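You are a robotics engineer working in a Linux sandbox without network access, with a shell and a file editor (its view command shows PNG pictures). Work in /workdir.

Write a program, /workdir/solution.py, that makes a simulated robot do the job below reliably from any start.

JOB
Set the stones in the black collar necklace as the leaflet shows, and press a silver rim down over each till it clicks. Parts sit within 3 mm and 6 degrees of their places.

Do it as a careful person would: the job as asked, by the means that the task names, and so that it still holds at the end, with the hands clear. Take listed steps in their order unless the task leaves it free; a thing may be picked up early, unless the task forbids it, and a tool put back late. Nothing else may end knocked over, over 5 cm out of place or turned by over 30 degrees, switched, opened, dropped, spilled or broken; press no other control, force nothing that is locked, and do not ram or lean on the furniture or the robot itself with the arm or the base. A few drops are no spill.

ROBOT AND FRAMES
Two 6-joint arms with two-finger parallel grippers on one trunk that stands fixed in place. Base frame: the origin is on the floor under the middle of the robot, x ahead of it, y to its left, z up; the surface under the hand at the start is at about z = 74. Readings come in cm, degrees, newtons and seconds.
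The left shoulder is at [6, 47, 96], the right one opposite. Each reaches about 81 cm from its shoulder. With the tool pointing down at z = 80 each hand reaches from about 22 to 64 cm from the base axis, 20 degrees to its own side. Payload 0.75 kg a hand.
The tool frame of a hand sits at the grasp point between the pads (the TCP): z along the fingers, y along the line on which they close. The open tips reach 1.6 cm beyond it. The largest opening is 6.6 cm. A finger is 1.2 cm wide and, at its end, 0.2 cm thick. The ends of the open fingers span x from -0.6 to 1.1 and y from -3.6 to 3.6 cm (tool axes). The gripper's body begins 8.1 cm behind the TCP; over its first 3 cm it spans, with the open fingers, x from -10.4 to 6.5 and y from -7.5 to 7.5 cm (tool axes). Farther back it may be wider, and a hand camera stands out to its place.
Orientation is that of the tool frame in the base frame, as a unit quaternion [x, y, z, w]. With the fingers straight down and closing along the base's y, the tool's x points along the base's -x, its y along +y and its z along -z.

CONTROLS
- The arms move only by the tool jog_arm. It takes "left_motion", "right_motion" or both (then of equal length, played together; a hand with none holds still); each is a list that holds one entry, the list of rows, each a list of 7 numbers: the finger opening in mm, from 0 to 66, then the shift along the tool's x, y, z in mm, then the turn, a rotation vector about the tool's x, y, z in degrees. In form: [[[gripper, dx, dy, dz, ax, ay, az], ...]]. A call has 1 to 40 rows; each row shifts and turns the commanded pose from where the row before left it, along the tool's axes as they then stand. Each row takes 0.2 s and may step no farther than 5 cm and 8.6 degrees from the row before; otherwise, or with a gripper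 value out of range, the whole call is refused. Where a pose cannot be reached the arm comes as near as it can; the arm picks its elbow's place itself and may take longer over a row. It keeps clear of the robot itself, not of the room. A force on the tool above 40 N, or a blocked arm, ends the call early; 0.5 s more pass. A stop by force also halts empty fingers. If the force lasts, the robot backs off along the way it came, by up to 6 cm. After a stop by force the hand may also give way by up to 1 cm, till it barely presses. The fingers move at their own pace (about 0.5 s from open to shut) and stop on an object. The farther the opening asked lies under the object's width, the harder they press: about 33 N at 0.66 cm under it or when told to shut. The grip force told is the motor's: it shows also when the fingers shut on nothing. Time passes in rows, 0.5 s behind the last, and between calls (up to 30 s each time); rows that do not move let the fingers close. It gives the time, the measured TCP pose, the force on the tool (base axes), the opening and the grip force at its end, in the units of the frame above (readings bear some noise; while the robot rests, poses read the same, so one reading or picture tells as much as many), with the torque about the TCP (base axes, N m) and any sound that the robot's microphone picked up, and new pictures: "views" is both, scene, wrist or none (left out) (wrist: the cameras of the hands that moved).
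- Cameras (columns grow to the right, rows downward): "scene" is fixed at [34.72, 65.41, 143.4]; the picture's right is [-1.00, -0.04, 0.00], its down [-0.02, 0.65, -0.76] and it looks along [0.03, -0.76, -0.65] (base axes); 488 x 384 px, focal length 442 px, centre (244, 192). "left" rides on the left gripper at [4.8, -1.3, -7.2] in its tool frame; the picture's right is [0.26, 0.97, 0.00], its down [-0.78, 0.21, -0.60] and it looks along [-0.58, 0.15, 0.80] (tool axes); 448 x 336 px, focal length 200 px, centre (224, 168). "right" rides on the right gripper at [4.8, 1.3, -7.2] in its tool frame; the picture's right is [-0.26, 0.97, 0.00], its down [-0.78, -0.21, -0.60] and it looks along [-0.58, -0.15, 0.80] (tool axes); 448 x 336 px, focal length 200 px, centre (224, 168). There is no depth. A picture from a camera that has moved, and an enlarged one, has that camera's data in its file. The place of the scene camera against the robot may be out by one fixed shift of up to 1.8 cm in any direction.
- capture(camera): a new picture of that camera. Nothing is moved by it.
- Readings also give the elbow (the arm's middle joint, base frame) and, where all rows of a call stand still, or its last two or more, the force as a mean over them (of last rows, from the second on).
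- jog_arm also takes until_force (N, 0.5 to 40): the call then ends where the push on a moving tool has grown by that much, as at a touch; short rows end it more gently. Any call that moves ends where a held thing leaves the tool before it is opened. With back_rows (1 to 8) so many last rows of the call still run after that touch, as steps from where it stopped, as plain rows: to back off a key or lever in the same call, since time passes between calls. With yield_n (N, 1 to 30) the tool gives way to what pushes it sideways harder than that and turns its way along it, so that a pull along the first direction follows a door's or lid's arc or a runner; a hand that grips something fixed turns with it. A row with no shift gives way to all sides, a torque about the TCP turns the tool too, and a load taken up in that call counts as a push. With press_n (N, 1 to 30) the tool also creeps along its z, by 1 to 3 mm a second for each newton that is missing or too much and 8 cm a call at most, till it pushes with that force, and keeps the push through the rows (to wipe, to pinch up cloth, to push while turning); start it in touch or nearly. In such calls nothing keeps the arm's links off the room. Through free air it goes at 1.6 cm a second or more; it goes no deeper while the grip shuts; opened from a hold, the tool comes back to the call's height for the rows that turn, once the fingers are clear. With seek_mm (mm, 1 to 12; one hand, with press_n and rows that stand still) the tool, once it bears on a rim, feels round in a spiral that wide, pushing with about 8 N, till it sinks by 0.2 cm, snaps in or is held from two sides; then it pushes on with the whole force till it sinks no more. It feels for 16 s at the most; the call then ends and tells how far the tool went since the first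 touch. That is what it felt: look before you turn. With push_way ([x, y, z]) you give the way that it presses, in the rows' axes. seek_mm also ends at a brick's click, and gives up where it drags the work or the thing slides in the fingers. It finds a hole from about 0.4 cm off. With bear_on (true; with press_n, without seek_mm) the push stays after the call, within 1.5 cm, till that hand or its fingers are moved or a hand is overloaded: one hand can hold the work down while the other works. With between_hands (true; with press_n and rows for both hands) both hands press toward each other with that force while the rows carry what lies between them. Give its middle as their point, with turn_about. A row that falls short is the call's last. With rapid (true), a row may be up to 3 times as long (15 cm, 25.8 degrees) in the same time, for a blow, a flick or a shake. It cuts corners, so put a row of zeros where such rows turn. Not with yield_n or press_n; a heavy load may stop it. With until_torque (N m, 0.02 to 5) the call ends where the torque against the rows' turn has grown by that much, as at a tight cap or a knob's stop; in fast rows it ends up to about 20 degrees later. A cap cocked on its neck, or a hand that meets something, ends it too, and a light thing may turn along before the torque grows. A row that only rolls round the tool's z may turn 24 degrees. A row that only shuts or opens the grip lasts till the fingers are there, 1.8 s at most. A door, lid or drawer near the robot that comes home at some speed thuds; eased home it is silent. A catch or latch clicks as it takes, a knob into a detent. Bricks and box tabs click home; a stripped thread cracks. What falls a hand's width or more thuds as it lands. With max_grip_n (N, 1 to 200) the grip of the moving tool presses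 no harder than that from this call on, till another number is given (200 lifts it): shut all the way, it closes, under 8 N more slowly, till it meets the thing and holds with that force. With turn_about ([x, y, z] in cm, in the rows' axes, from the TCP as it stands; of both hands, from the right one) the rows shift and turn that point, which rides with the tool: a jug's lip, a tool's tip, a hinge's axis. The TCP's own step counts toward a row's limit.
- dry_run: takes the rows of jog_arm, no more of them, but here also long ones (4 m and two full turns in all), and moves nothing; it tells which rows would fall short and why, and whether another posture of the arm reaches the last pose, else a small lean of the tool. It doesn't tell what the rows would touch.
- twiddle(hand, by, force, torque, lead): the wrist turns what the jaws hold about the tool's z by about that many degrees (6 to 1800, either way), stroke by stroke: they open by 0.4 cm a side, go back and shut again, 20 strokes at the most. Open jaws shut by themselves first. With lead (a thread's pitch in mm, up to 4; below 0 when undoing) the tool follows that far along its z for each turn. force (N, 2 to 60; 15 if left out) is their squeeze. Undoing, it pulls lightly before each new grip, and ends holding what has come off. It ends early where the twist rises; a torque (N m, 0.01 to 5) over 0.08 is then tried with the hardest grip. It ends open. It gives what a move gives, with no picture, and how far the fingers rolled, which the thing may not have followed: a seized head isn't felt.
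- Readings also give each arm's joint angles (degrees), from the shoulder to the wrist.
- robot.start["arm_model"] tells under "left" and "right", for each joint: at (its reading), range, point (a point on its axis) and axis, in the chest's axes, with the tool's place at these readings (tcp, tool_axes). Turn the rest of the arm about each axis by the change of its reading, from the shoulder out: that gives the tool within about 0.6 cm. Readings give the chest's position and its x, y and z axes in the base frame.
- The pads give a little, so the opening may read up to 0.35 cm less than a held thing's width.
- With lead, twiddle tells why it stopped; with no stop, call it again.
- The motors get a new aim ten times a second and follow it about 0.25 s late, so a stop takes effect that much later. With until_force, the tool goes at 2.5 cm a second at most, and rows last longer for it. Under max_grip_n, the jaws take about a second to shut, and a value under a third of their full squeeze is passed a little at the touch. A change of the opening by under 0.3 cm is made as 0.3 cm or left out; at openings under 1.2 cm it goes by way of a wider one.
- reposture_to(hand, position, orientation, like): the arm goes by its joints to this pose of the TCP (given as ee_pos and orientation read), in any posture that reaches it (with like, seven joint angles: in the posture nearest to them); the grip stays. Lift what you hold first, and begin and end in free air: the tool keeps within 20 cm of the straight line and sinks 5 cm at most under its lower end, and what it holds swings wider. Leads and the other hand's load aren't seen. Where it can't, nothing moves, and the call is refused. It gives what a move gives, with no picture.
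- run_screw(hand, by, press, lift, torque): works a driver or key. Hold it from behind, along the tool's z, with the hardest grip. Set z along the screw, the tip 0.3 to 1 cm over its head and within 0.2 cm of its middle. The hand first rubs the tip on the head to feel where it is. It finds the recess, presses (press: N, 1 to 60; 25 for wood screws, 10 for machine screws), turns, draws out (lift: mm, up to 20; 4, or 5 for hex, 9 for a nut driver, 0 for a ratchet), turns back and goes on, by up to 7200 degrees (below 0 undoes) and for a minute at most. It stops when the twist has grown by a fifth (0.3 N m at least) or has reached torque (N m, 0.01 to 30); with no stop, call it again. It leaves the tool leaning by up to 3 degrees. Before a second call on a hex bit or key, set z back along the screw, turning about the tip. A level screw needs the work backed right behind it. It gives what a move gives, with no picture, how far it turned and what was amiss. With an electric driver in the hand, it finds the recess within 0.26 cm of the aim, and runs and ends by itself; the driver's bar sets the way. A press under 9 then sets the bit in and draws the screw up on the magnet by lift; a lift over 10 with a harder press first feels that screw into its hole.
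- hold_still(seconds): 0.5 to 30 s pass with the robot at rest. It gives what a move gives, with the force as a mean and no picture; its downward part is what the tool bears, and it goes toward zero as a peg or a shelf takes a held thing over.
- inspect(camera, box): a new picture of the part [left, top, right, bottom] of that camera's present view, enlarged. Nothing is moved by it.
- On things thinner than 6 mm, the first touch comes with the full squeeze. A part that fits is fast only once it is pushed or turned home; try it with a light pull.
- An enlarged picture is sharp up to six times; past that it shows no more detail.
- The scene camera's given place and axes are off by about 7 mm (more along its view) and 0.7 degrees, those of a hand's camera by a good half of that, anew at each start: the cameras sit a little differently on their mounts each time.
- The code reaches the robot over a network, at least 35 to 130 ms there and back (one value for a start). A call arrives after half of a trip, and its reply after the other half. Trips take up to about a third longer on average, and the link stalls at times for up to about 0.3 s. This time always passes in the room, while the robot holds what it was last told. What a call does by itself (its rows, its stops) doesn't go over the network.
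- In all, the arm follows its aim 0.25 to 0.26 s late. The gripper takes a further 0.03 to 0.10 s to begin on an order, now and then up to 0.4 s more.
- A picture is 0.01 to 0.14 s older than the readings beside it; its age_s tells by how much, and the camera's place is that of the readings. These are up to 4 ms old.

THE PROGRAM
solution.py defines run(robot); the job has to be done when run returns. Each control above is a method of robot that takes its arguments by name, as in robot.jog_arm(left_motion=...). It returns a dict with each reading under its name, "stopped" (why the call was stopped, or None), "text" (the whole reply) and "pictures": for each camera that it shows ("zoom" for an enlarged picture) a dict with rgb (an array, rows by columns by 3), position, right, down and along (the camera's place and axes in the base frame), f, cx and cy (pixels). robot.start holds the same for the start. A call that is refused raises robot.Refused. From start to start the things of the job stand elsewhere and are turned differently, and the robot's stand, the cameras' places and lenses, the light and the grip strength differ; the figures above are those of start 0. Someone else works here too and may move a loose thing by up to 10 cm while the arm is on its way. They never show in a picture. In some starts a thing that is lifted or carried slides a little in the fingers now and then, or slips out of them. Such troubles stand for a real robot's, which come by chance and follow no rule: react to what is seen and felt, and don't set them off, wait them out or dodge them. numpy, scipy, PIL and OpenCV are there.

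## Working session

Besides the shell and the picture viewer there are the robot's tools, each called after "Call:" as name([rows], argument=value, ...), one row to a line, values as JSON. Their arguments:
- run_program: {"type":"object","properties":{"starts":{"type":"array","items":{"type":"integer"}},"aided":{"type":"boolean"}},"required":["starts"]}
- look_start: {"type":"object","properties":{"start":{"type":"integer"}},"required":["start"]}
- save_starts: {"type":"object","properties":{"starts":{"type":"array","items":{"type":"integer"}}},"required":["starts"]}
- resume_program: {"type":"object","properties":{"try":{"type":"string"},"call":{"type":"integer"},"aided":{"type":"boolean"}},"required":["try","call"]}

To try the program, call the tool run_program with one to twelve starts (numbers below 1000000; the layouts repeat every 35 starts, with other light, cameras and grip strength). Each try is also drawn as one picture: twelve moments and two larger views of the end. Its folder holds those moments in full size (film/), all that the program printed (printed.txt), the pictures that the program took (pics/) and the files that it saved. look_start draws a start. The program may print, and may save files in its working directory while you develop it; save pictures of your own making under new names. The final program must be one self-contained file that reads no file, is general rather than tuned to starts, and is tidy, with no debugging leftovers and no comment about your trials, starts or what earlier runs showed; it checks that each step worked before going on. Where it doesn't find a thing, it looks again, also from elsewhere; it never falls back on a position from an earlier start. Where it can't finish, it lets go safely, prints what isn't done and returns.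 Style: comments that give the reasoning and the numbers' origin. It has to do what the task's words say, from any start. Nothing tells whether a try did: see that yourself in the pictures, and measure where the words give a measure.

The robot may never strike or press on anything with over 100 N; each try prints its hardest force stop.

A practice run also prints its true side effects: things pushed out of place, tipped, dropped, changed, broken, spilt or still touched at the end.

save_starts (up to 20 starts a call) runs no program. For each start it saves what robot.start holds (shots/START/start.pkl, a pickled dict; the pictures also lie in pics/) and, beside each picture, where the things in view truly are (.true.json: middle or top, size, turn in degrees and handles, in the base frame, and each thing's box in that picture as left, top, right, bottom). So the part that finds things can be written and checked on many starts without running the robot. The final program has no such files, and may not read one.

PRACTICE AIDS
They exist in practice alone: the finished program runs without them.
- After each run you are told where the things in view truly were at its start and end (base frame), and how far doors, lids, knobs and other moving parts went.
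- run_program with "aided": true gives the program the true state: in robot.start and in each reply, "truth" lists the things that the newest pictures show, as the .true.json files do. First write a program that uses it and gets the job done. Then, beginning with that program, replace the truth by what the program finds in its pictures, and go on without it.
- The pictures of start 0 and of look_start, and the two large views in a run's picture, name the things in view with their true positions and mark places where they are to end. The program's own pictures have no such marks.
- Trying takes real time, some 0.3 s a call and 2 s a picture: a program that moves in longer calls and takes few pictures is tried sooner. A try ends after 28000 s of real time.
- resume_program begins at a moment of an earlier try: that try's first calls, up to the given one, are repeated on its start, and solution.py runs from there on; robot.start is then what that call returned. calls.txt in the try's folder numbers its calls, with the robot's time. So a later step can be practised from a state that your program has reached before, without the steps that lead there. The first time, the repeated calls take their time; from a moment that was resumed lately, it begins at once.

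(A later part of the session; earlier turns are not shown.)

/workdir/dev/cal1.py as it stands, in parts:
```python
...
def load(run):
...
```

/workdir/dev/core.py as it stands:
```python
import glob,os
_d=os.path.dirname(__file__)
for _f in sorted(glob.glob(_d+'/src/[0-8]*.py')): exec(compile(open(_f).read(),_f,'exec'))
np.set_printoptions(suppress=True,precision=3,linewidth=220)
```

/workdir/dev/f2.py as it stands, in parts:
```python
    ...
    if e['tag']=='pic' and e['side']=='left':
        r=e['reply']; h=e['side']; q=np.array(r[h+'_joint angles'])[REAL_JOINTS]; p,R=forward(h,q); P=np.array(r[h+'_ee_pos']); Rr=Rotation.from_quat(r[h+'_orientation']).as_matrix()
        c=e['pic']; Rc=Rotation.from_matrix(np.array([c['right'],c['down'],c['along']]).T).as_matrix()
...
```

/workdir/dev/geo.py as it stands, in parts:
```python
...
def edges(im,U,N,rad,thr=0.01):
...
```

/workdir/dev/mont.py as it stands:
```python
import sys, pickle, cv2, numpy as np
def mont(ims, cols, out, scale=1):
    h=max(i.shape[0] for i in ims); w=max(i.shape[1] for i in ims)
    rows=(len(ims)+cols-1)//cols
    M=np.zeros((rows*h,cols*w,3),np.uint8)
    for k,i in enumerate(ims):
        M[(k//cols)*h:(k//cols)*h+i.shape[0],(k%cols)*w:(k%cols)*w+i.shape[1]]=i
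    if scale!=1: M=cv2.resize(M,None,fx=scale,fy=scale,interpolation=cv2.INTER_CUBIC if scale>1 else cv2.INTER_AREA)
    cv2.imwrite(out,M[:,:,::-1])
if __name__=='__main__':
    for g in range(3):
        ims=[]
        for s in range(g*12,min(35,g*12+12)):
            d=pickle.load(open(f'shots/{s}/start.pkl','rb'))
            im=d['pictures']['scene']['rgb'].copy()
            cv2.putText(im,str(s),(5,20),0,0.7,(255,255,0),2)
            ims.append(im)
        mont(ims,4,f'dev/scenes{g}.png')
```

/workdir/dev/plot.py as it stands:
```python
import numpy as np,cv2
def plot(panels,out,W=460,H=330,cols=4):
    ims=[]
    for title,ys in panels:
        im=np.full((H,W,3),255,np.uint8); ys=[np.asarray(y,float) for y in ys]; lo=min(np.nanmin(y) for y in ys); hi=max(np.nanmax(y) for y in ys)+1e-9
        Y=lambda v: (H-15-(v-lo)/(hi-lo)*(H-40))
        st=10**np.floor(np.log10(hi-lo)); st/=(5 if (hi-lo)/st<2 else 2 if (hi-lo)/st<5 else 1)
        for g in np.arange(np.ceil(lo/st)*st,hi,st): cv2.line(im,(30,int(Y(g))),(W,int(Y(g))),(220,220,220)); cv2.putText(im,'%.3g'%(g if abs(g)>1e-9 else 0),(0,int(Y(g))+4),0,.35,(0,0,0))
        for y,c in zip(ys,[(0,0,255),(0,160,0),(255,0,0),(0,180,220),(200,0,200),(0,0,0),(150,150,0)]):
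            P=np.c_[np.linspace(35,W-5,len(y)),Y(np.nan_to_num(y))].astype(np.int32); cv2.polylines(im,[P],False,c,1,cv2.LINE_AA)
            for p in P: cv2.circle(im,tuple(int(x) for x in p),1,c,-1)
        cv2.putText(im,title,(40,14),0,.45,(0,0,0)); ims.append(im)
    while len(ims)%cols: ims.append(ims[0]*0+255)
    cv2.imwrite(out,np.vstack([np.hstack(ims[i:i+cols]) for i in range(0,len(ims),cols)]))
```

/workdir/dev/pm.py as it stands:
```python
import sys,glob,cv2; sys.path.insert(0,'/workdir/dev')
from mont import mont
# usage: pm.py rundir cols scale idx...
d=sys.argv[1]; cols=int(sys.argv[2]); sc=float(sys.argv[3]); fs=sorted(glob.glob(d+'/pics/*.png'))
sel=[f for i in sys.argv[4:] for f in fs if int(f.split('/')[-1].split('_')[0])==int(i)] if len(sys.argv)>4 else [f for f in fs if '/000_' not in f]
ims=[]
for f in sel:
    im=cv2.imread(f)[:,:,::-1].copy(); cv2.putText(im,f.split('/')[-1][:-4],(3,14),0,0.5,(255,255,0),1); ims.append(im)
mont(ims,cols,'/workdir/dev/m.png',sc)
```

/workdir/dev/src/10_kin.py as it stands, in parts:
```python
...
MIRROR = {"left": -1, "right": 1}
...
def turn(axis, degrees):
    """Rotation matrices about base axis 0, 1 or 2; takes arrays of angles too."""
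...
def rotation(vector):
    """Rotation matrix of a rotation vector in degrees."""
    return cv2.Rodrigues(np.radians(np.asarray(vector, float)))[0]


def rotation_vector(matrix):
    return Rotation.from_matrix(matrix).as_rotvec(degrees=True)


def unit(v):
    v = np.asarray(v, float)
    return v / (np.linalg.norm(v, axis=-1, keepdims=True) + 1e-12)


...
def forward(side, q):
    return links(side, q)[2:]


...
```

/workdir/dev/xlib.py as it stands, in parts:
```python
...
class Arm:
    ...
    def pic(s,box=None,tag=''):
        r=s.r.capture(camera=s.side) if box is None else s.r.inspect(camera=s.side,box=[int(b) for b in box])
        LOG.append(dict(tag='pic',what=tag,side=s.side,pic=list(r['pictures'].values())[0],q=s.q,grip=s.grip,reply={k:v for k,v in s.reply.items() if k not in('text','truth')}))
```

View /workdir/dev/m.png

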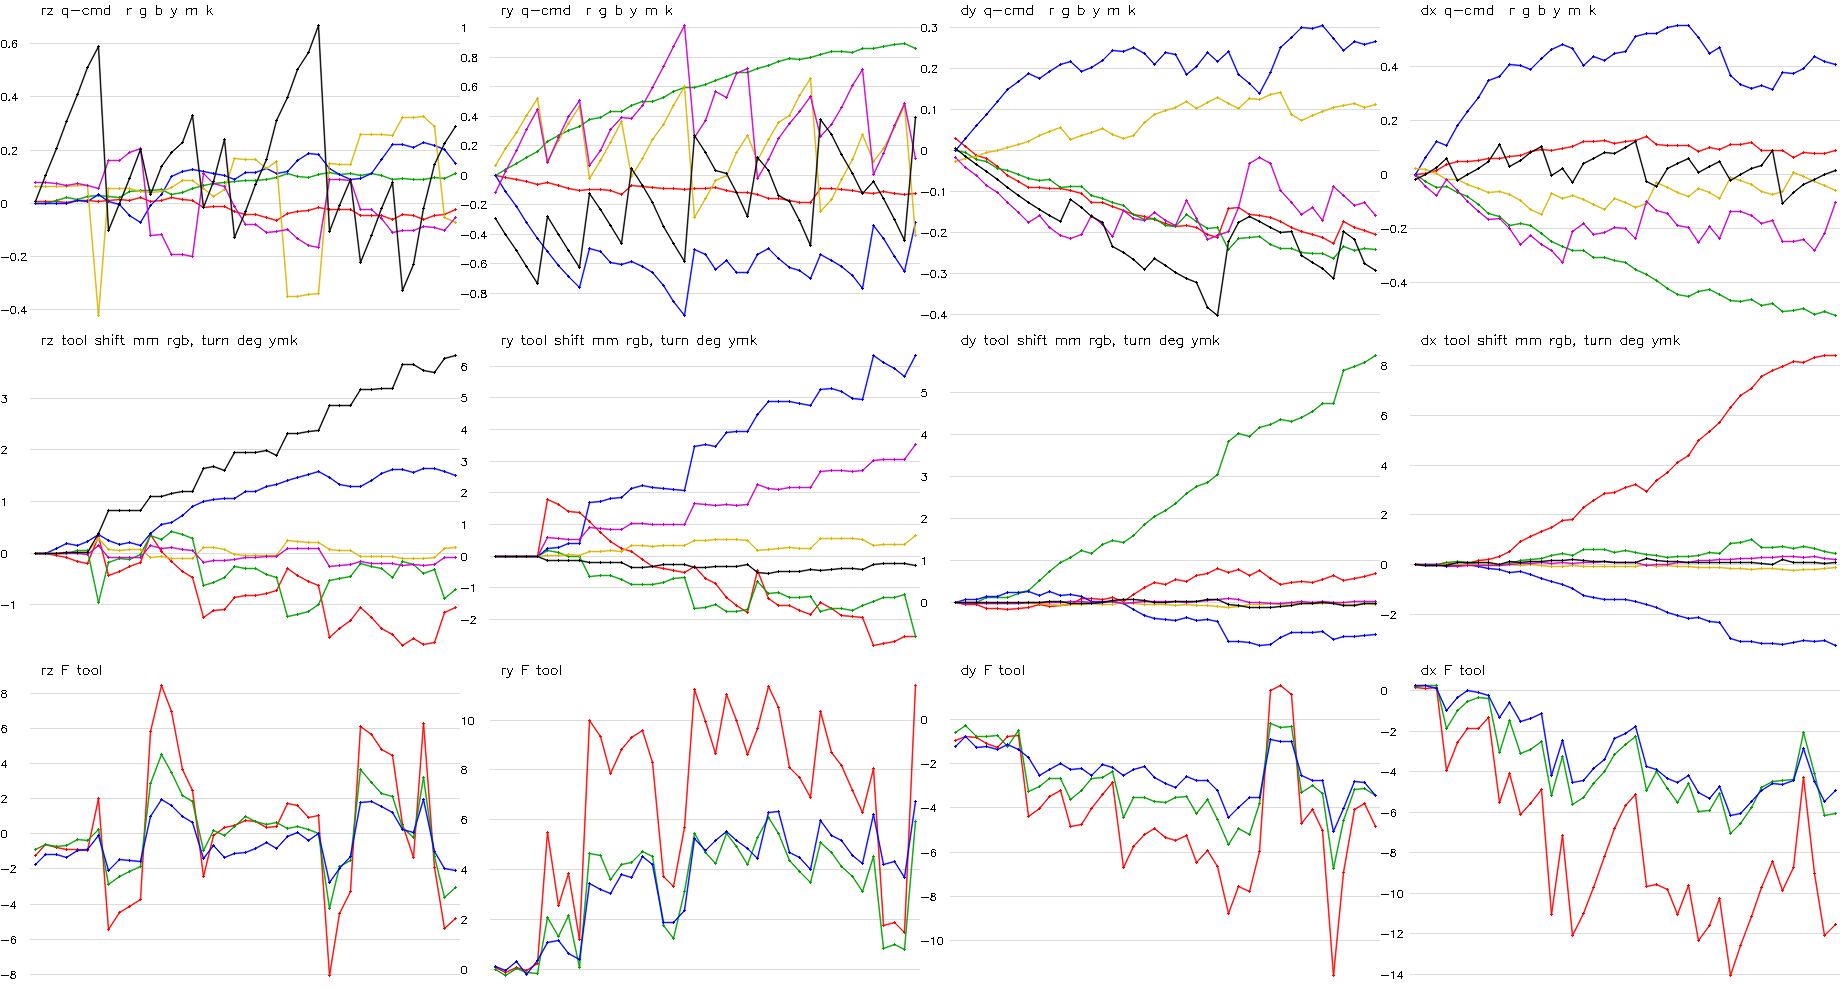

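```bash
cd /workdir/dev; cat > f7.py <<'E'
from core import *; import pickle,sys,itertools,warnings; warnings.simplefilter('ignore')
L=pickle.load(open('../runs/014_start12/log.pkl','rb')); S={}
for tag in ('rz','ry'):
    D=[e for e in L if e['tag']==tag]; q=np.array([e['q'] for e in D]); c=np.array([e['cmd'] for e in D]); p,R=forward('left',q); pc,Rc=forward('left',c)
    d=rotation_vector(np.swapaxes(R[:-1],1,2)@R[1:]); j=np.linalg.norm(d,axis=1)>.2; S[tag]=(Rc,j)
    print(tag,np.where(j)[0]+1); print(np.c_[d[j],d[j]@R[0].T].round(2))
print(S['rz'][0][0])
G=Rotation.create_group('O').as_matrix(); res=[]
reps={'quat':lambda r:r.as_quat(canonical=True),'vec':lambda r:r.as_rotvec(),'mat':lambda r:r.as_matrix()[:,:,:2].reshape(-1,6),'xyz':lambda r:r.as_euler('xyz'),'zyx':lambda r:r.as_euler('zyx'),'zyz':lambda r:r.as_euler('zyz'),'zxy':lambda r:r.as_euler('zxy')}
for gi,g in enumerate(G):
  for yaw in (0,90,180,270):
    for rn,f in reps.items():
        V={t:f(Rotation.from_matrix(turn(2,yaw)@S[t][0]@g)) for t in S}
        for st in (.005,.01,.02,np.radians(.5),np.radians(1),2/255,2/256,2*np.pi/512,2*np.pi/1024):
            sc=0
            for t in S:
                j=(np.diff(np.round(V[t]/st),axis=0)!=0).any(1); sc+=(j!=S[t][1]).sum()
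            res.append((sc,gi,yaw,rn,st))
res.sort(); print(res[:8]); print(G[res[0][1]])
E
python f7.py
```

```text
rz [ 6  7 11 16 19 24 28 31 35 39]
[[ 0.28  0.18  0.38  0.29 -0.33 -0.24]
 [-0.22 -0.24  0.44  0.09  0.23 -0.49]
 [-0.15  0.22  0.27 -0.12 -0.18 -0.31]
 [ 0.2  -0.25  0.44  0.43  0.08 -0.32]
 [-0.11  0.03  0.36  0.03 -0.05 -0.38]
 [ 0.29  0.16  0.42  0.33 -0.33 -0.27]
 [-0.15 -0.35  0.5   0.21  0.29 -0.52]
 [-0.12  0.05  0.31 -0.   -0.05 -0.33]
 [-0.04 -0.03  0.48  0.15 -0.03 -0.45]
 [ 0.19  0.14  0.27  0.19 -0.25 -0.18]]
ry [ 5  9 13 19 25 31 36 40]
[[ 0.01  0.58 -0.13 -0.28 -0.51  0.12]
 [ 0.13  0.37 -0.07 -0.07 -0.37  0.11]
 [ 0.19  0.2  -0.16  0.02 -0.23  0.22]
 [ 0.17  0.66 -0.09 -0.17 -0.65  0.14]
 [-0.31  0.63 -0.24 -0.61 -0.4   0.09]
 [ 0.3   0.51 -0.03  0.02 -0.57  0.14]
 [-0.19  0.33  0.15 -0.24 -0.25 -0.22]
 [ 0.28  0.47 -0.06  0.01 -0.52  0.17]]
[[ 0.821 -0.423  0.383]
 [-0.383 -0.906 -0.179]
 [ 0.423  0.    -0.906]]
[(np.int64(13), 5, 90, 'zxy', np.float64(0.017453292519943295)), (np.int64(13), 5, 270, 'zxy', np.float64(0.017453292519943295)), (np.int64(13), 6, 270, 'zxy', np.float64(0.017453292519943295)), (np.int64(13), 8, 90, 'zxy', np.float64(0.017453292519943295)), (np.int64(13), 8, 270, 'zxy', np.float64(0.017453292519943295)), (np.int64(13), 11, 90, 'zxy', np.float64(0.017453292519943295)), (np.int64(13), 11, 180, 'zyx', np.float64(0.017453292519943295)), (np.int64(13), 11, 270, 'zxy', np.float64(0.017453292519943295))]
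[[ 0. -1.  0.]
 [ 0.  0. -1.]
 [ 1.  0.  0.]]
```

```bash
cd /workdir/dev; cat > f8.py <<'E'
from core import *; import pickle,sys,itertools,warnings; warnings.simplefilter('ignore')
L=pickle.load(open('../runs/014_start12/log.pkl','rb')); S={}
for tag in ('rz','ry'):
    D=[e for e in L if e['tag']==tag]; q=np.array([e['q'] for e in D]); c=np.array([e['cmd'] for e in D]); p,R=forward('left',q); pc,Rc=forward('left',c)
    d=rotation_vector(np.swapaxes(R[:-1],1,2)@R[1:]); j=np.linalg.norm(d,axis=1)>.2; S[tag]=(Rc,j)
G=Rotation.create_group('O').as_matrix(); res=[]
reps={'quat':lambda r:r.as_quat(canonical=True),'vec':lambda r:r.as_rotvec(),'mat':lambda r:r.as_matrix()[:,:,:2].reshape(-1,6),'xyz':lambda r:r.as_euler('xyz'),'zyz':lambda r:r.as_euler('zyz')}
ST=np.r_[.004,.005,.006,1/128,1/127,1/127.5,.008,.01,.02,.0125,1/64,np.radians([.5,1,.7,.75,.6]),np.pi/256,np.pi/255]
for gi,g in enumerate(G):
  for yaw in range(0,360,1):
    for rn,f in reps.items():
        if rn in('xyz','zyz') and yaw%90: continue
        V={t:f(Rotation.from_matrix(turn(2,yaw)@S[t][0]@g)) for t in S}
        for off in (0,.5):
            sc=0
            for t in S:
                j=(np.diff(np.round(V[t][None]/ST[:,None,None]+off),axis=1)!=0).any(2); sc=sc+2*(~j&S[t][1]).sum(1)+(j&~S[t][1]).sum(1)
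            res.append((int(sc.min()),gi,yaw,rn,float(ST[sc.argmin()]),off))
res.sort(); print(res[:10]); print(G[res[0][1]])
E
time python f8.py
```

```text
[(20, 0, 112, 'quat', 0.01227184630308513, 0.5), (20, 0, 292, 'quat', 0.01227184630308513, 0.5), (20, 1, 112, 'quat', 0.01227184630308513, 0.5), (20, 1, 292, 'quat', 0.01227184630308513, 0.5), (20, 2, 112, 'quat', 0.01227184630308513, 0.5), (20, 2, 292, 'quat', 0.01227184630308513, 0.5), (20, 3, 112, 'quat', 0.01227184630308513, 0.5), (20, 3, 292, 'quat', 0.01227184630308513, 0.5), (20, 5, 144, 'vec', 0.0125, 0), (20, 6, 324, 'vec', 0.0125, 0)]
[[ 1.  0.  0.]
 [ 0. -1.  0.]
 [ 0.  0. -1.]]
real	0m9.249s
user	0m9.060s
sys	0m0.146s
```

```bash
cd /workdir
python dev/pm.py runs/010_start3 2 2 $(ls runs/010_start3/pics/*.png | xargs -n1 basename | cut -d_ -f1 | sed -n '11p;13p;16p;17p')
```

```text
(no output)
```

View /workdir/dev/m.png

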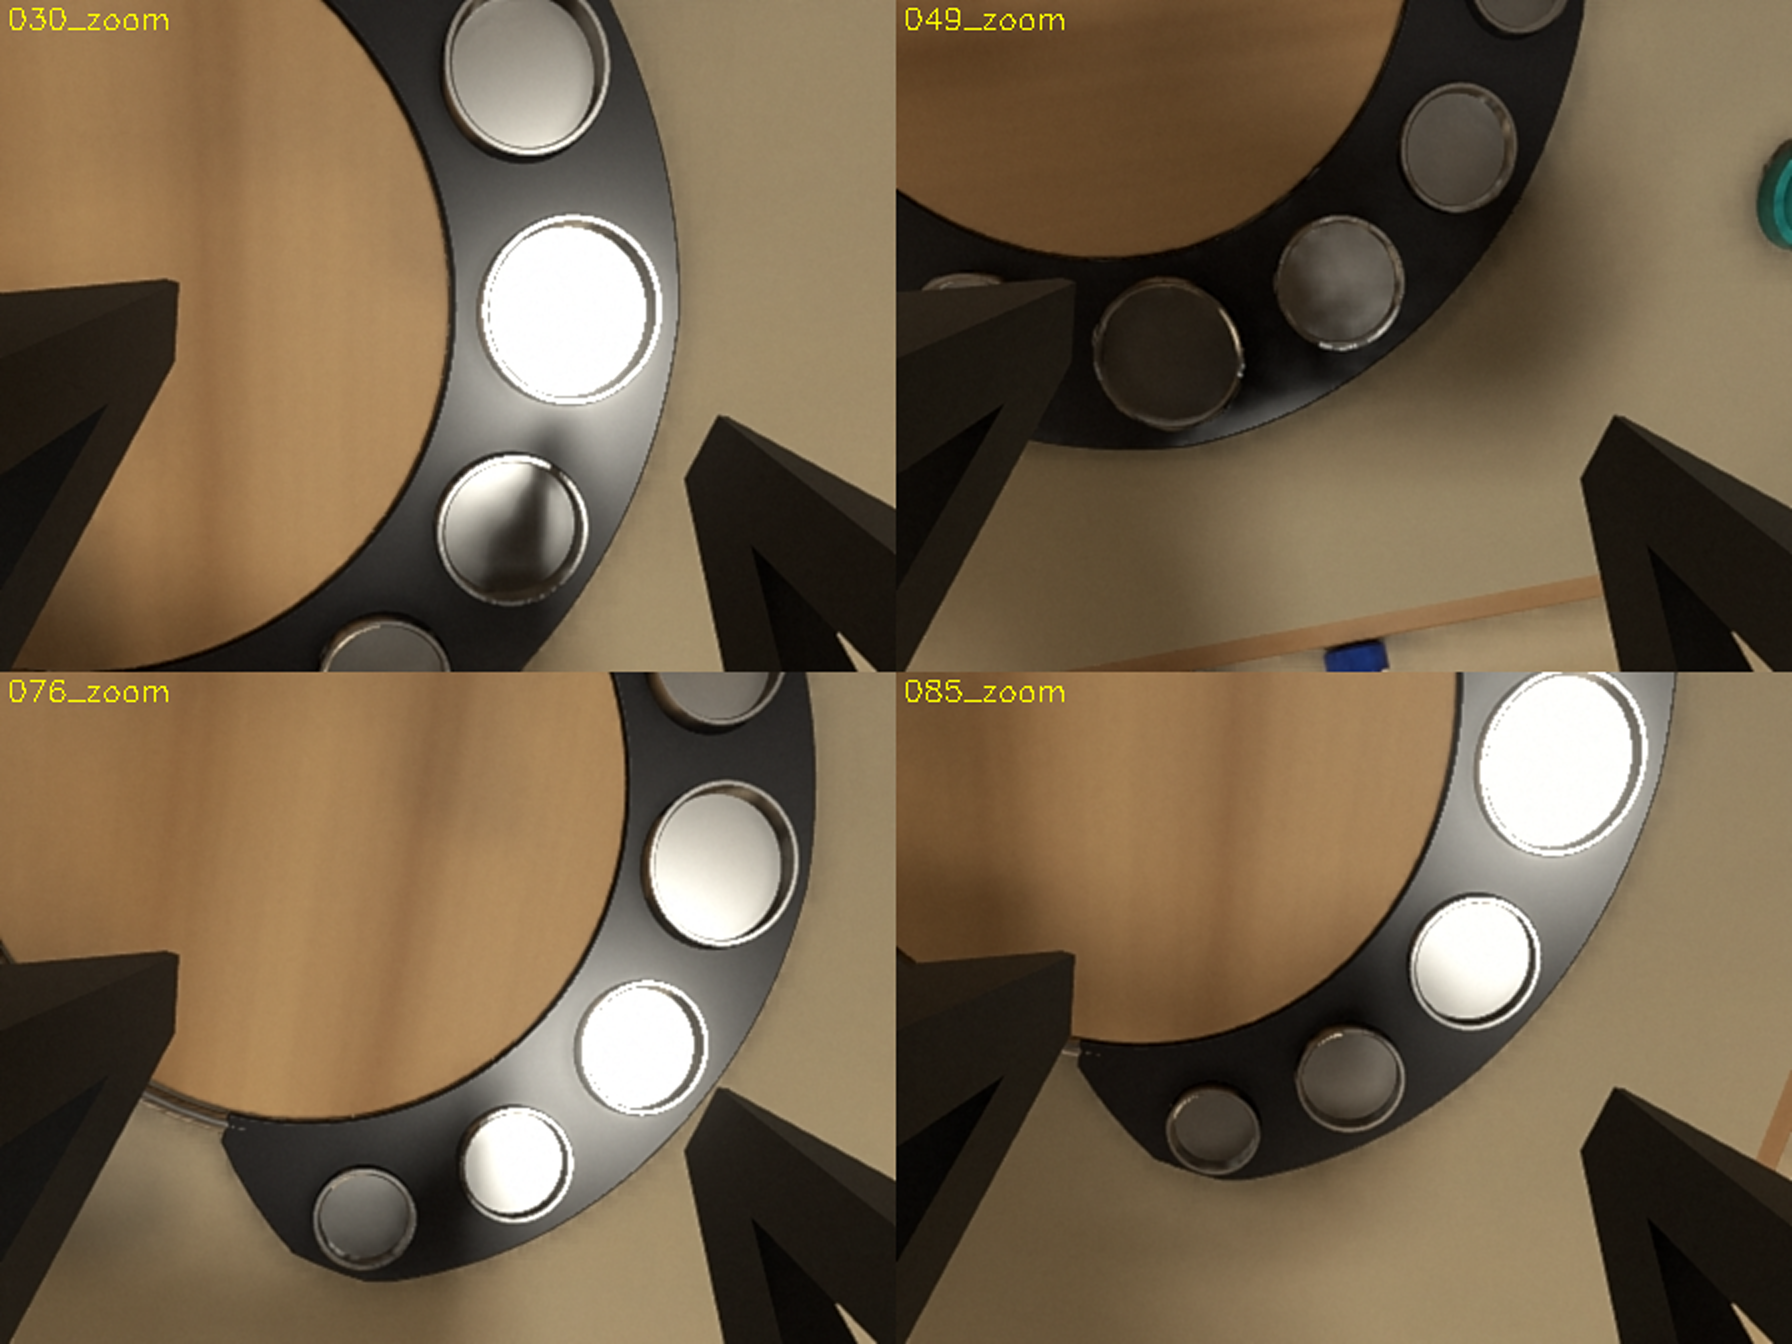

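```bash
cd /workdir/dev; cat > v1.py <<'E'
from core import *; import pickle; from mont import mont
# polygon corners of the finger silhouettes, by line fits
def corners(pic):
    im=cv2.GaussianBlur(pic['rgb'].astype(np.float32),(0,0),.7); g=im[...,0]**.7; hi=np.median(g[:40]); lo=np.percentile(g,12)
    big=cv2.resize(g,None,fx=4,fy=4,interpolation=cv2.INTER_CUBIC); m=(big<(hi*.45+lo*.55)).astype(np.uint8)
    cs,_=cv2.findContours(m,cv2.RETR_EXTERNAL,cv2.CHAIN_APPROX_NONE); cs=[c for c in cs if c[:,0,1].max()>m.shape[0]-3 or (c[:,0,0].min()==0 and cv2.contourArea(c)>50000)]
    return [(cv2.approxPolyDP(c,3.0,True)[:,0]+.5)/4-.5 for c in sorted(cs,key=lambda c:c[:,0,0].mean())]
if __name__=='__main__':
  ims=[]
  for s in (12,3):
    for e in pickle.load(open(f'../runs/010_start{s}/log.pkl','rb')):
        if e.get('what')=='finger' and e['grip'] in(66,45,20,10) and e['pic']['f']>300 and (s==12)==(e['side']=='left'):
            im=e['pic']['rgb'].copy(); print(s,e['side'],e['grip'],e['reply'][e['side']+'_width'],e['pic']['f'],e['pic']['cx'],e['pic']['cy'])
            for c in corners(e['pic']):
                print('   ',c.round(1).tolist())
                for p in c: cv2.circle(im,tuple(int(round(x)) for x in p),2,(0,255,0),-1)
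            ims.append(im)
  mont(ims,4,'m.png')
E
python v1.py | cut -c1-260
```

```text
12 left 66 6.59 401.0 224.0 176.0
    [[86.4, 73.1], [81.4, 72.1], [-0.4, 82.9], [-0.4, 272.4], [2.4, 268.9], [86.1, 109.6], [88.1, 74.6]]
    [[341.1, 135.6], [325.9, 165.9], [354.4, 335.4], [441.9, 335.4], [399.1, 251.1], [400.6, 251.6], [447.4, 306.4], [447.4, 198.9], [346.6, 136.9]]
12 left 45 4.51 401.0 224.0 176.0
    [[131.6, 84.4], [125.4, 82.9], [-0.4, 107.9], [-0.4, 335.4], [33.1, 335.4], [126.9, 120.6]]
    [[304.1, 126.9], [291.1, 155.4], [290.9, 159.4], [310.6, 335.4], [399.9, 335.4], [372.6, 276.6], [372.1, 273.1], [414.6, 332.4], [420.1, 335.4], [447.4, 335.4], [447.4, 217.9], [444.6, 217.1], [309.9, 128.1]]
12 left 20 2.0 802.1 224.0 288.0
    [[140.6, 128.9], [129.9, 125.9], [-0.4, 165.9], [-0.4, 335.4], [80.4, 335.4], [126.9, 196.9], [141.1, 130.6]]
    [[293.4, 167.1], [270.9, 228.9], [275.1, 335.4], [447.4, 335.4], [447.4, 272.9], [439.1, 267.9], [304.4, 169.4]]
12 left 10 1.0 1197.8 221.0 383.0
    [[155.6, 159.9], [142.9, 155.9], [137.9, 155.6], [-0.4, 206.6], [-0.4, 335.4], [109.4, 335.4], [132.1, 258.9], [156.1, 161.1]]
    [[268.1, 190.1], [237.9, 282.9], [238.1, 335.4], [447.4, 335.4], [447.4, 315.9], [285.6, 192.6], [270.1, 189.1]]
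3 right 66 6.59 401.0 224.0 176.0
    [[93.6, 117.4], [83.1, 121.6], [-0.4, 166.4], [-0.4, 255.1], [37.1, 217.9], [40.4, 216.9], [39.9, 219.6], [1.6, 288.9], [-0.4, 290.1], [-0.4, 335.4], [72.6, 335.4], [108.9, 149.4], [108.9, 146.4]]
    [[434.1, 41.6], [430.6, 43.1], [427.9, 42.1], [422.9, 44.9], [411.4, 47.4], [404.4, 51.1], [402.9, 54.6], [400.4, 55.9], [384.9, 55.9], [351.6, 53.6], [347.4, 55.1], [349.1, 90.9], [368.1, 132.4], [365.6, 132.1], [364.9, 133.9], [362.4, 133.9], [361.6, 135
3 right 45 4.51 401.0 224.0 176.0
    [[130.9, 108.6], [125.1, 110.1], [-0.4, 181.4], [-0.4, 301.1], [9.4, 298.6], [12.9, 295.6], [72.4, 223.9], [74.4, 224.1], [19.4, 335.4], [117.4, 335.4], [144.4, 140.9], [144.1, 138.1]]
    [[304.6, 65.4], [303.9, 66.9], [307.9, 100.6], [320.6, 135.4], [319.9, 137.1], [317.4, 138.1], [315.9, 136.6], [314.6, 137.1], [317.1, 138.6], [318.6, 142.6], [317.4, 143.9], [315.4, 141.4], [311.1, 140.6], [309.1, 143.1], [306.9, 137.1], [301.6, 134.4], [
3 right 20 2.0 802.1 224.0 288.0
    [[129.9, 129.9], [119.1, 132.1], [-0.4, 206.4], [-0.4, 335.4], [143.9, 335.4], [152.9, 193.6]]
    [[329.1, 332.4], [329.4, 333.4], [330.9, 332.9], [332.1, 335.4], [332.6, 333.1]]
    [[337.1, 333.6], [336.6, 335.4], [338.4, 335.4]]
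    [[283.4, 91.1], [297.4, 160.1], [319.1, 231.9], [319.1, 235.6], [317.4, 235.9], [316.6, 238.1], [313.1, 237.4], [306.9, 241.9], [303.6, 242.4], [300.6, 244.9], [298.9, 244.1], [283.6, 253.4], [281.1, 253.6], [273.9, 261.9], [271.1, 272.1], [272.4, 276.6], 
3 right 10 1.0 1197.8 221.0 383.0
    [[137.1, 133.1], [120.1, 136.4], [2.9, 213.1], [-0.4, 214.1], [-0.4, 335.4], [165.6, 335.4], [168.9, 230.1]]
    [[250.4, 103.4], [275.1, 205.4], [306.1, 316.4], [308.4, 330.1], [305.1, 332.1], [305.4, 335.4], [306.6, 332.1], [307.6, 332.6], [307.1, 335.4], [447.4, 335.4], [447.4, 149.4], [379.1, 131.1], [267.9, 99.1], [264.6, 99.1]]
```

View /workdir/dev/m.png

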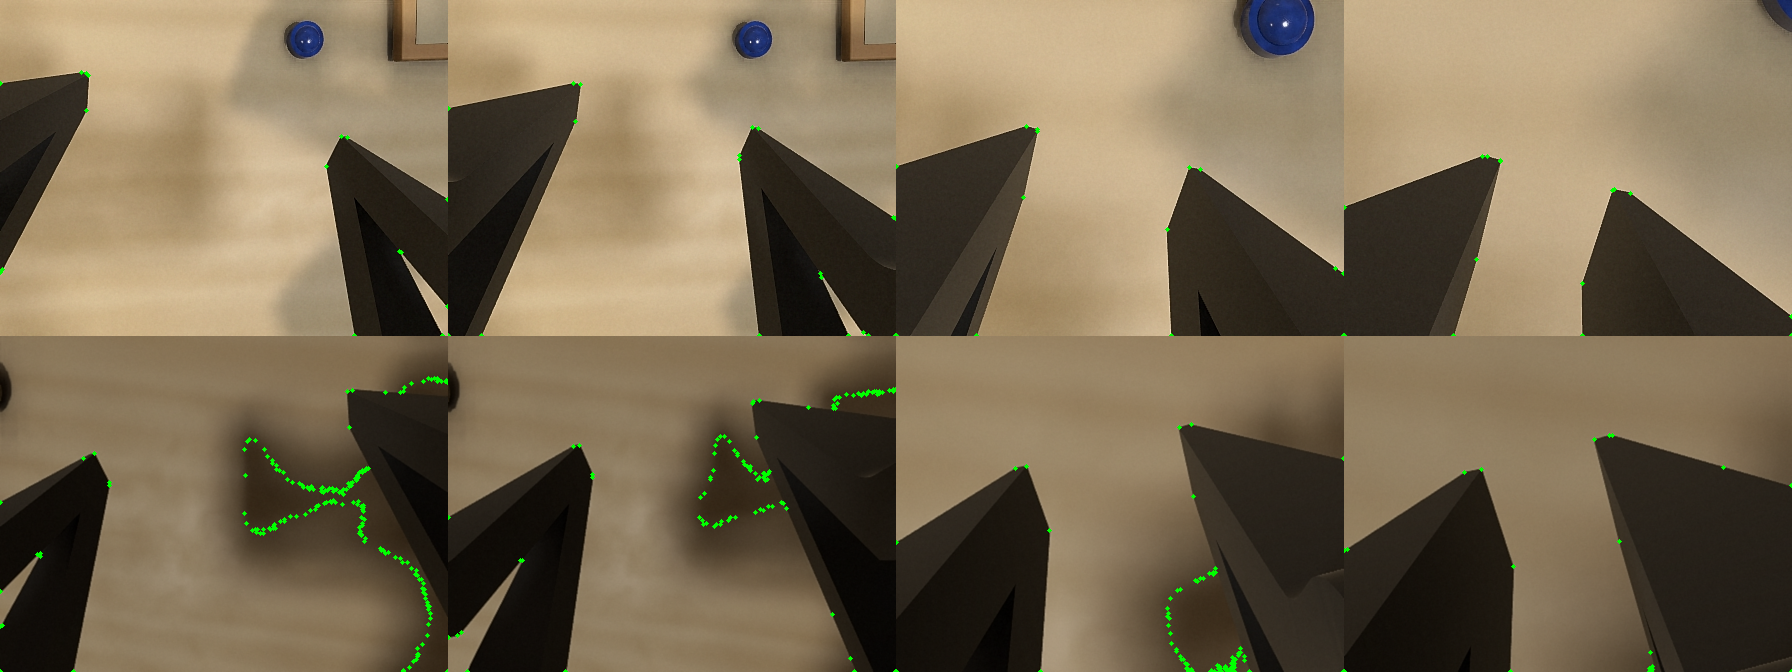

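```bash
cd /workdir/dev; cat > v2.py <<'E'
from core import *; import pickle; from mont import mont; import geo
def mount(side):
    m=MIRROR[side]; return np.array([4.8,1.3*m,-7.2]), Rotation.from_matrix(np.array([[-.259*m,.966,0],[-.775,-.208*m,-.596],[-.575,-.154*m,.803]]).T).as_matrix()
D=[]
for s in (12,25,3,16):
    L=pickle.load(open(f'../runs/010_start{s}/log.pkl','rb'))
    for h in MIRROR:
        E=[e for e in L if e.get('what')=='finger' and e['side']==h and e['grip']>0 and e['pic']['f']>300]
        G=[]
        for e in L:
            if e['tag']=='pic' and e['side']==h:
                r=e['reply']; c=e['pic']; Rr=Rotation.from_quat(r[h+'_orientation']).as_matrix(); Rc=Rotation.from_matrix(np.array([c['right'],c['down'],c['along']]).T).as_matrix()
                G.append(np.r_[Rr.T@(c['position']-r[h+'_ee_pos'])-mount(h)[0],rotation_vector(Rr.T@Rc@mount(h)[1].T)])
        D.append((s,h,E,np.median(G,0)))
def pts(g,w):
    xa,xb,za,zb,ya,t,ox,oy,ix,iy=g; P=[];T=[]
    for s in (1,-1):
        A=np.array([xa,s*(w/2+ya),za]); A2=A+[0,s*t,0]; B=np.array([xb,s*(w/2+ya),zb])
        for a,b,n in ((A,B,12),(A,A2,3),(A2,A2+2*np.array([ox,s*oy,-1]),14),(B,B+2*np.array([ix,s*iy,-1]),14)):
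            k=((np.arange(n)+1)/(n+1))[:,None]; P.append(a+k*(b-a)); T.append(np.tile(unit(b-a),(n,1)))
    return np.vstack(P),np.vstack(T)
def pr(h,c,e,X):
    t,R=mount(h); p=e['pic']; v=(X-t-c[:3])@(rotation(c[3:])@R); return v[:,:2]/v[:,2:]*p['f']+[p['cx']-.5,p['cy']-.5]
# start from hand-picked corners
obs={66:[(88.1,74.6),(86.1,109.6),(341.1,135.6),(325.9,165.9)],45:[(131.6,84.4),(126.9,120.6),(304.1,126.9),(291,157)],20:[(141,129.5),(126.9,196.9),(293.4,167.1),(270.9,228.9)],10:[(156,160.5),(132.1,258.9),(268.1,190.1),(237.9,282.9)]}
s,h,E,c=D[0]
def r0(x):
    return np.concatenate([(pr(h,c,e,np.array([[x[0],x[5]-w,x[2]],[x[1],x[5]-w,x[3]],[x[0],x[5]+w,x[2]],[x[1],x[5]+w,x[3]]]))-obs[e['grip']]).ravel() for e in E if e['grip'] in obs for w in [e['reply'][h+'_width']/2+x[4]]])
f=least_squares(r0,[1,0,1.6,1.6,0,0]); print(f.x,f.fun.std())
g=np.array([f.x[0],f.x[1],f.x[2],f.x[3],f.x[4],.15,.35,.5,-.35,.1])
def r1(d):
    out=[]
    for e in E:
      for gg,uv,k,sd in ((66,(0,82.9),0,-1),(66,(447,198.9),0,1),(66,(0,272.4),1,-1),(66,(354.4,335),1,1),(20,(0,165.9),0,-1),(20,(447,272.9),0,1),(20,(80.4,335),1,-1),(20,(275.1,335),1,1)):
        if e['grip']!=gg: continue
        w=e['reply'][h+'_width']/2+g[4]; a=np.array([g[k],f.x[5]+sd*(w+.15*(k==0)),g[2+k]]); U=pr(h,c,e,np.array([a,a+[d[2*k],sd*d[2*k+1],-1]])); t=unit(U[1]-U[0]); v=uv-U[0]; out.append(t[0]*v[1]-t[1]*v[0])
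    return out
f1=least_squares(r1,g[6:]); g[6:]=f1.x; print(f1.x,f1.fun)
g[[0,1]]+=.35-g[:2].mean(); g[[2,3]]+=1.6-g[2:4].mean()
C=np.array([np.r_[d[3][:3],d[3][3:]] for d in D]); IM={id(e):geo.lab(e['pic']) for d in D for e in d[2]}
# coarse: grid over the camera shift
for i,(s,h,E,c) in enumerate(D):
    best=[]; maps={}
    for e in E[:3]:
        m=cv2.GaussianBlur(np.minimum(np.linalg.norm(np.dstack(np.gradient(IM[id(e)],axis=(0,1))),axis=2),.15),(0,0),3); maps[id(e)]=m
    for dz in np.arange(-.8,.81,.2):
      for dx in np.arange(-1,1.01,.08):
        for dy in np.arange(-1,1.01,.08):
            cc=c.copy(); cc[:3]=mount(h)[1]@[dx,dy,dz]; e=E[0]; U=np.clip(pr(h,cc,e,PT:=pts(g,6.6)[0] if not best else PT).round().astype(int),0,[447,335]); best.append((maps[id(e)][U[:,1],U[:,0]].sum(),cc))
    C[i]=max(best,key=lambda a:a[0])[1]
for rad in (8,6,4,3,2,2):
    tg=[]
    for (s,h,E,_),c in zip(D,C):
        for e in E:
            X,T=pts(g,e['reply'][h+'_width']); U=pr(h,c,e,X); t=unit(pr(h,c,e,X+.01*T)-U); N=t[:,::-1]*[1,-1]; d,ok,b=geo.edges(IM[id(e)],U,N,rad*max(1,e['pic']['f']/800),.03); tg.append((U+d[:,None]*N,N,ok))
    def res(x):
        g=x[:10]; C=x[10:].reshape(-1,6); it=iter(tg); out=[[(g[:2].mean()-.35)*1e3,(g[2:4].mean()-1.6)*1e3]]
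        for (s,h,E,c0),c in zip(D,C):
            out.append((c[3:]-c0[3:])/.4)
            for e in E:
                Ee,N,ok=next(it); out.append(((pr(h,c,e,pts(g,e['reply'][h+'_width'])[0])-Ee)*N).sum(1)[ok])
        return np.concatenate(out)
    f=least_squares(res,np.r_[g,C.ravel()],loss='soft_l1',f_scale=.7,max_nfev=5); g=f.x[:10]; C=f.x[10:].reshape(-1,6); print(rad,g,np.median(abs(f.fun)))
for d,c in zip(D,C): print(d[:2],'given',d[3],'fit',c,'diff',c-d[3])
E
time python v2.py
```

```text
[ 0.418 -0.558  1.943  1.943 -0.012 -0.263] 0.6307559999344078
[ 0.175  0.501 -0.377  0.104] [ 1.154  0.323  0.757  0.317 -0.102  0.248 -0.301  0.49 ]
8 [ 0.846 -0.148  1.607  1.592 -0.017  0.165  0.163  0.506 -0.373  0.105] 0.8081793696405302
6 [ 0.843 -0.144  1.608  1.592 -0.017  0.162  0.169  0.505 -0.368  0.099] 0.5064992356791466
4 [ 0.845 -0.145  1.614  1.586 -0.01   0.164  0.191  0.456 -0.333  0.091] 0.1978447554948637
3 [ 0.845 -0.145  1.615  1.585 -0.01   0.164  0.19   0.46  -0.334  0.092] 0.1975199643356182
2 [ 0.845 -0.145  1.615  1.585 -0.01   0.164  0.19   0.46  -0.334  0.092] 0.19622522339622167
2 [ 0.845 -0.145  1.615  1.585 -0.01   0.164  0.19   0.46  -0.334  0.092] 0.1980304903410005
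(12, 'left') given [ 0.109 -0.101  0.003 -0.1   -0.082  0.126] fit [ 0.572  0.178 -0.404  0.157 -0.169 -0.066] diff [ 0.464  0.279 -0.407  0.257 -0.086 -0.192]
(12, 'right') given [-0.032 -0.11  -0.011  0.001 -0.153 -0.172] fit [-0.302 -0.333  0.011 -0.504 -0.018 -0.067] diff [-0.27  -0.223  0.022 -0.506  0.136  0.105]
(25, 'left') given [ 0.151  0.068  0.03  -0.054 -0.114  0.254] fit [ 0.033  0.105 -0.531 -0.221 -0.118  0.203] diff [-0.118  0.037 -0.562 -0.167 -0.004 -0.05 ]
(25, 'right') given [ 0.068 -0.099  0.033  0.016 -0.083 -0.101] fit [ 0.37  -0.208 -0.414  0.007  0.204 -0.676] diff [ 0.302 -0.109 -0.447 -0.009  0.287 -0.575]
(3, 'left') given [ 0.097  0.089 -0.005 -0.068 -0.086  0.335] fit [-0.05   0.073  0.059  0.015  0.273  0.173] diff [-0.147 -0.016  0.064  0.083  0.358 -0.162]
(3, 'right') given [ 0.073 -0.06   0.013  0.017 -0.028 -0.074] fit [ 0.101 -0.054 -0.651 -0.296 -0.084 -0.435] diff [ 0.028  0.005 -0.664 -0.313 -0.056 -0.361]
(16, 'left') given [ 0.126  0.012  0.022 -0.1    0.043  0.189] fit [ 0.178 -0.091  0.732  0.224 -0.217  0.256] diff [ 0.052 -0.102  0.71   0.324 -0.26   0.066]
(16, 'right') given [ 0.053 -0.11   0.011 -0.06  -0.033 -0.204] fit [ 0.188  0.009 -0.271 -0.459 -0.359 -0.238] diff [ 0.135  0.118 -0.282 -0.399 -0.326 -0.034]
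real	0m24.065s
user	0m24.459s
sys	0m0.324s
```

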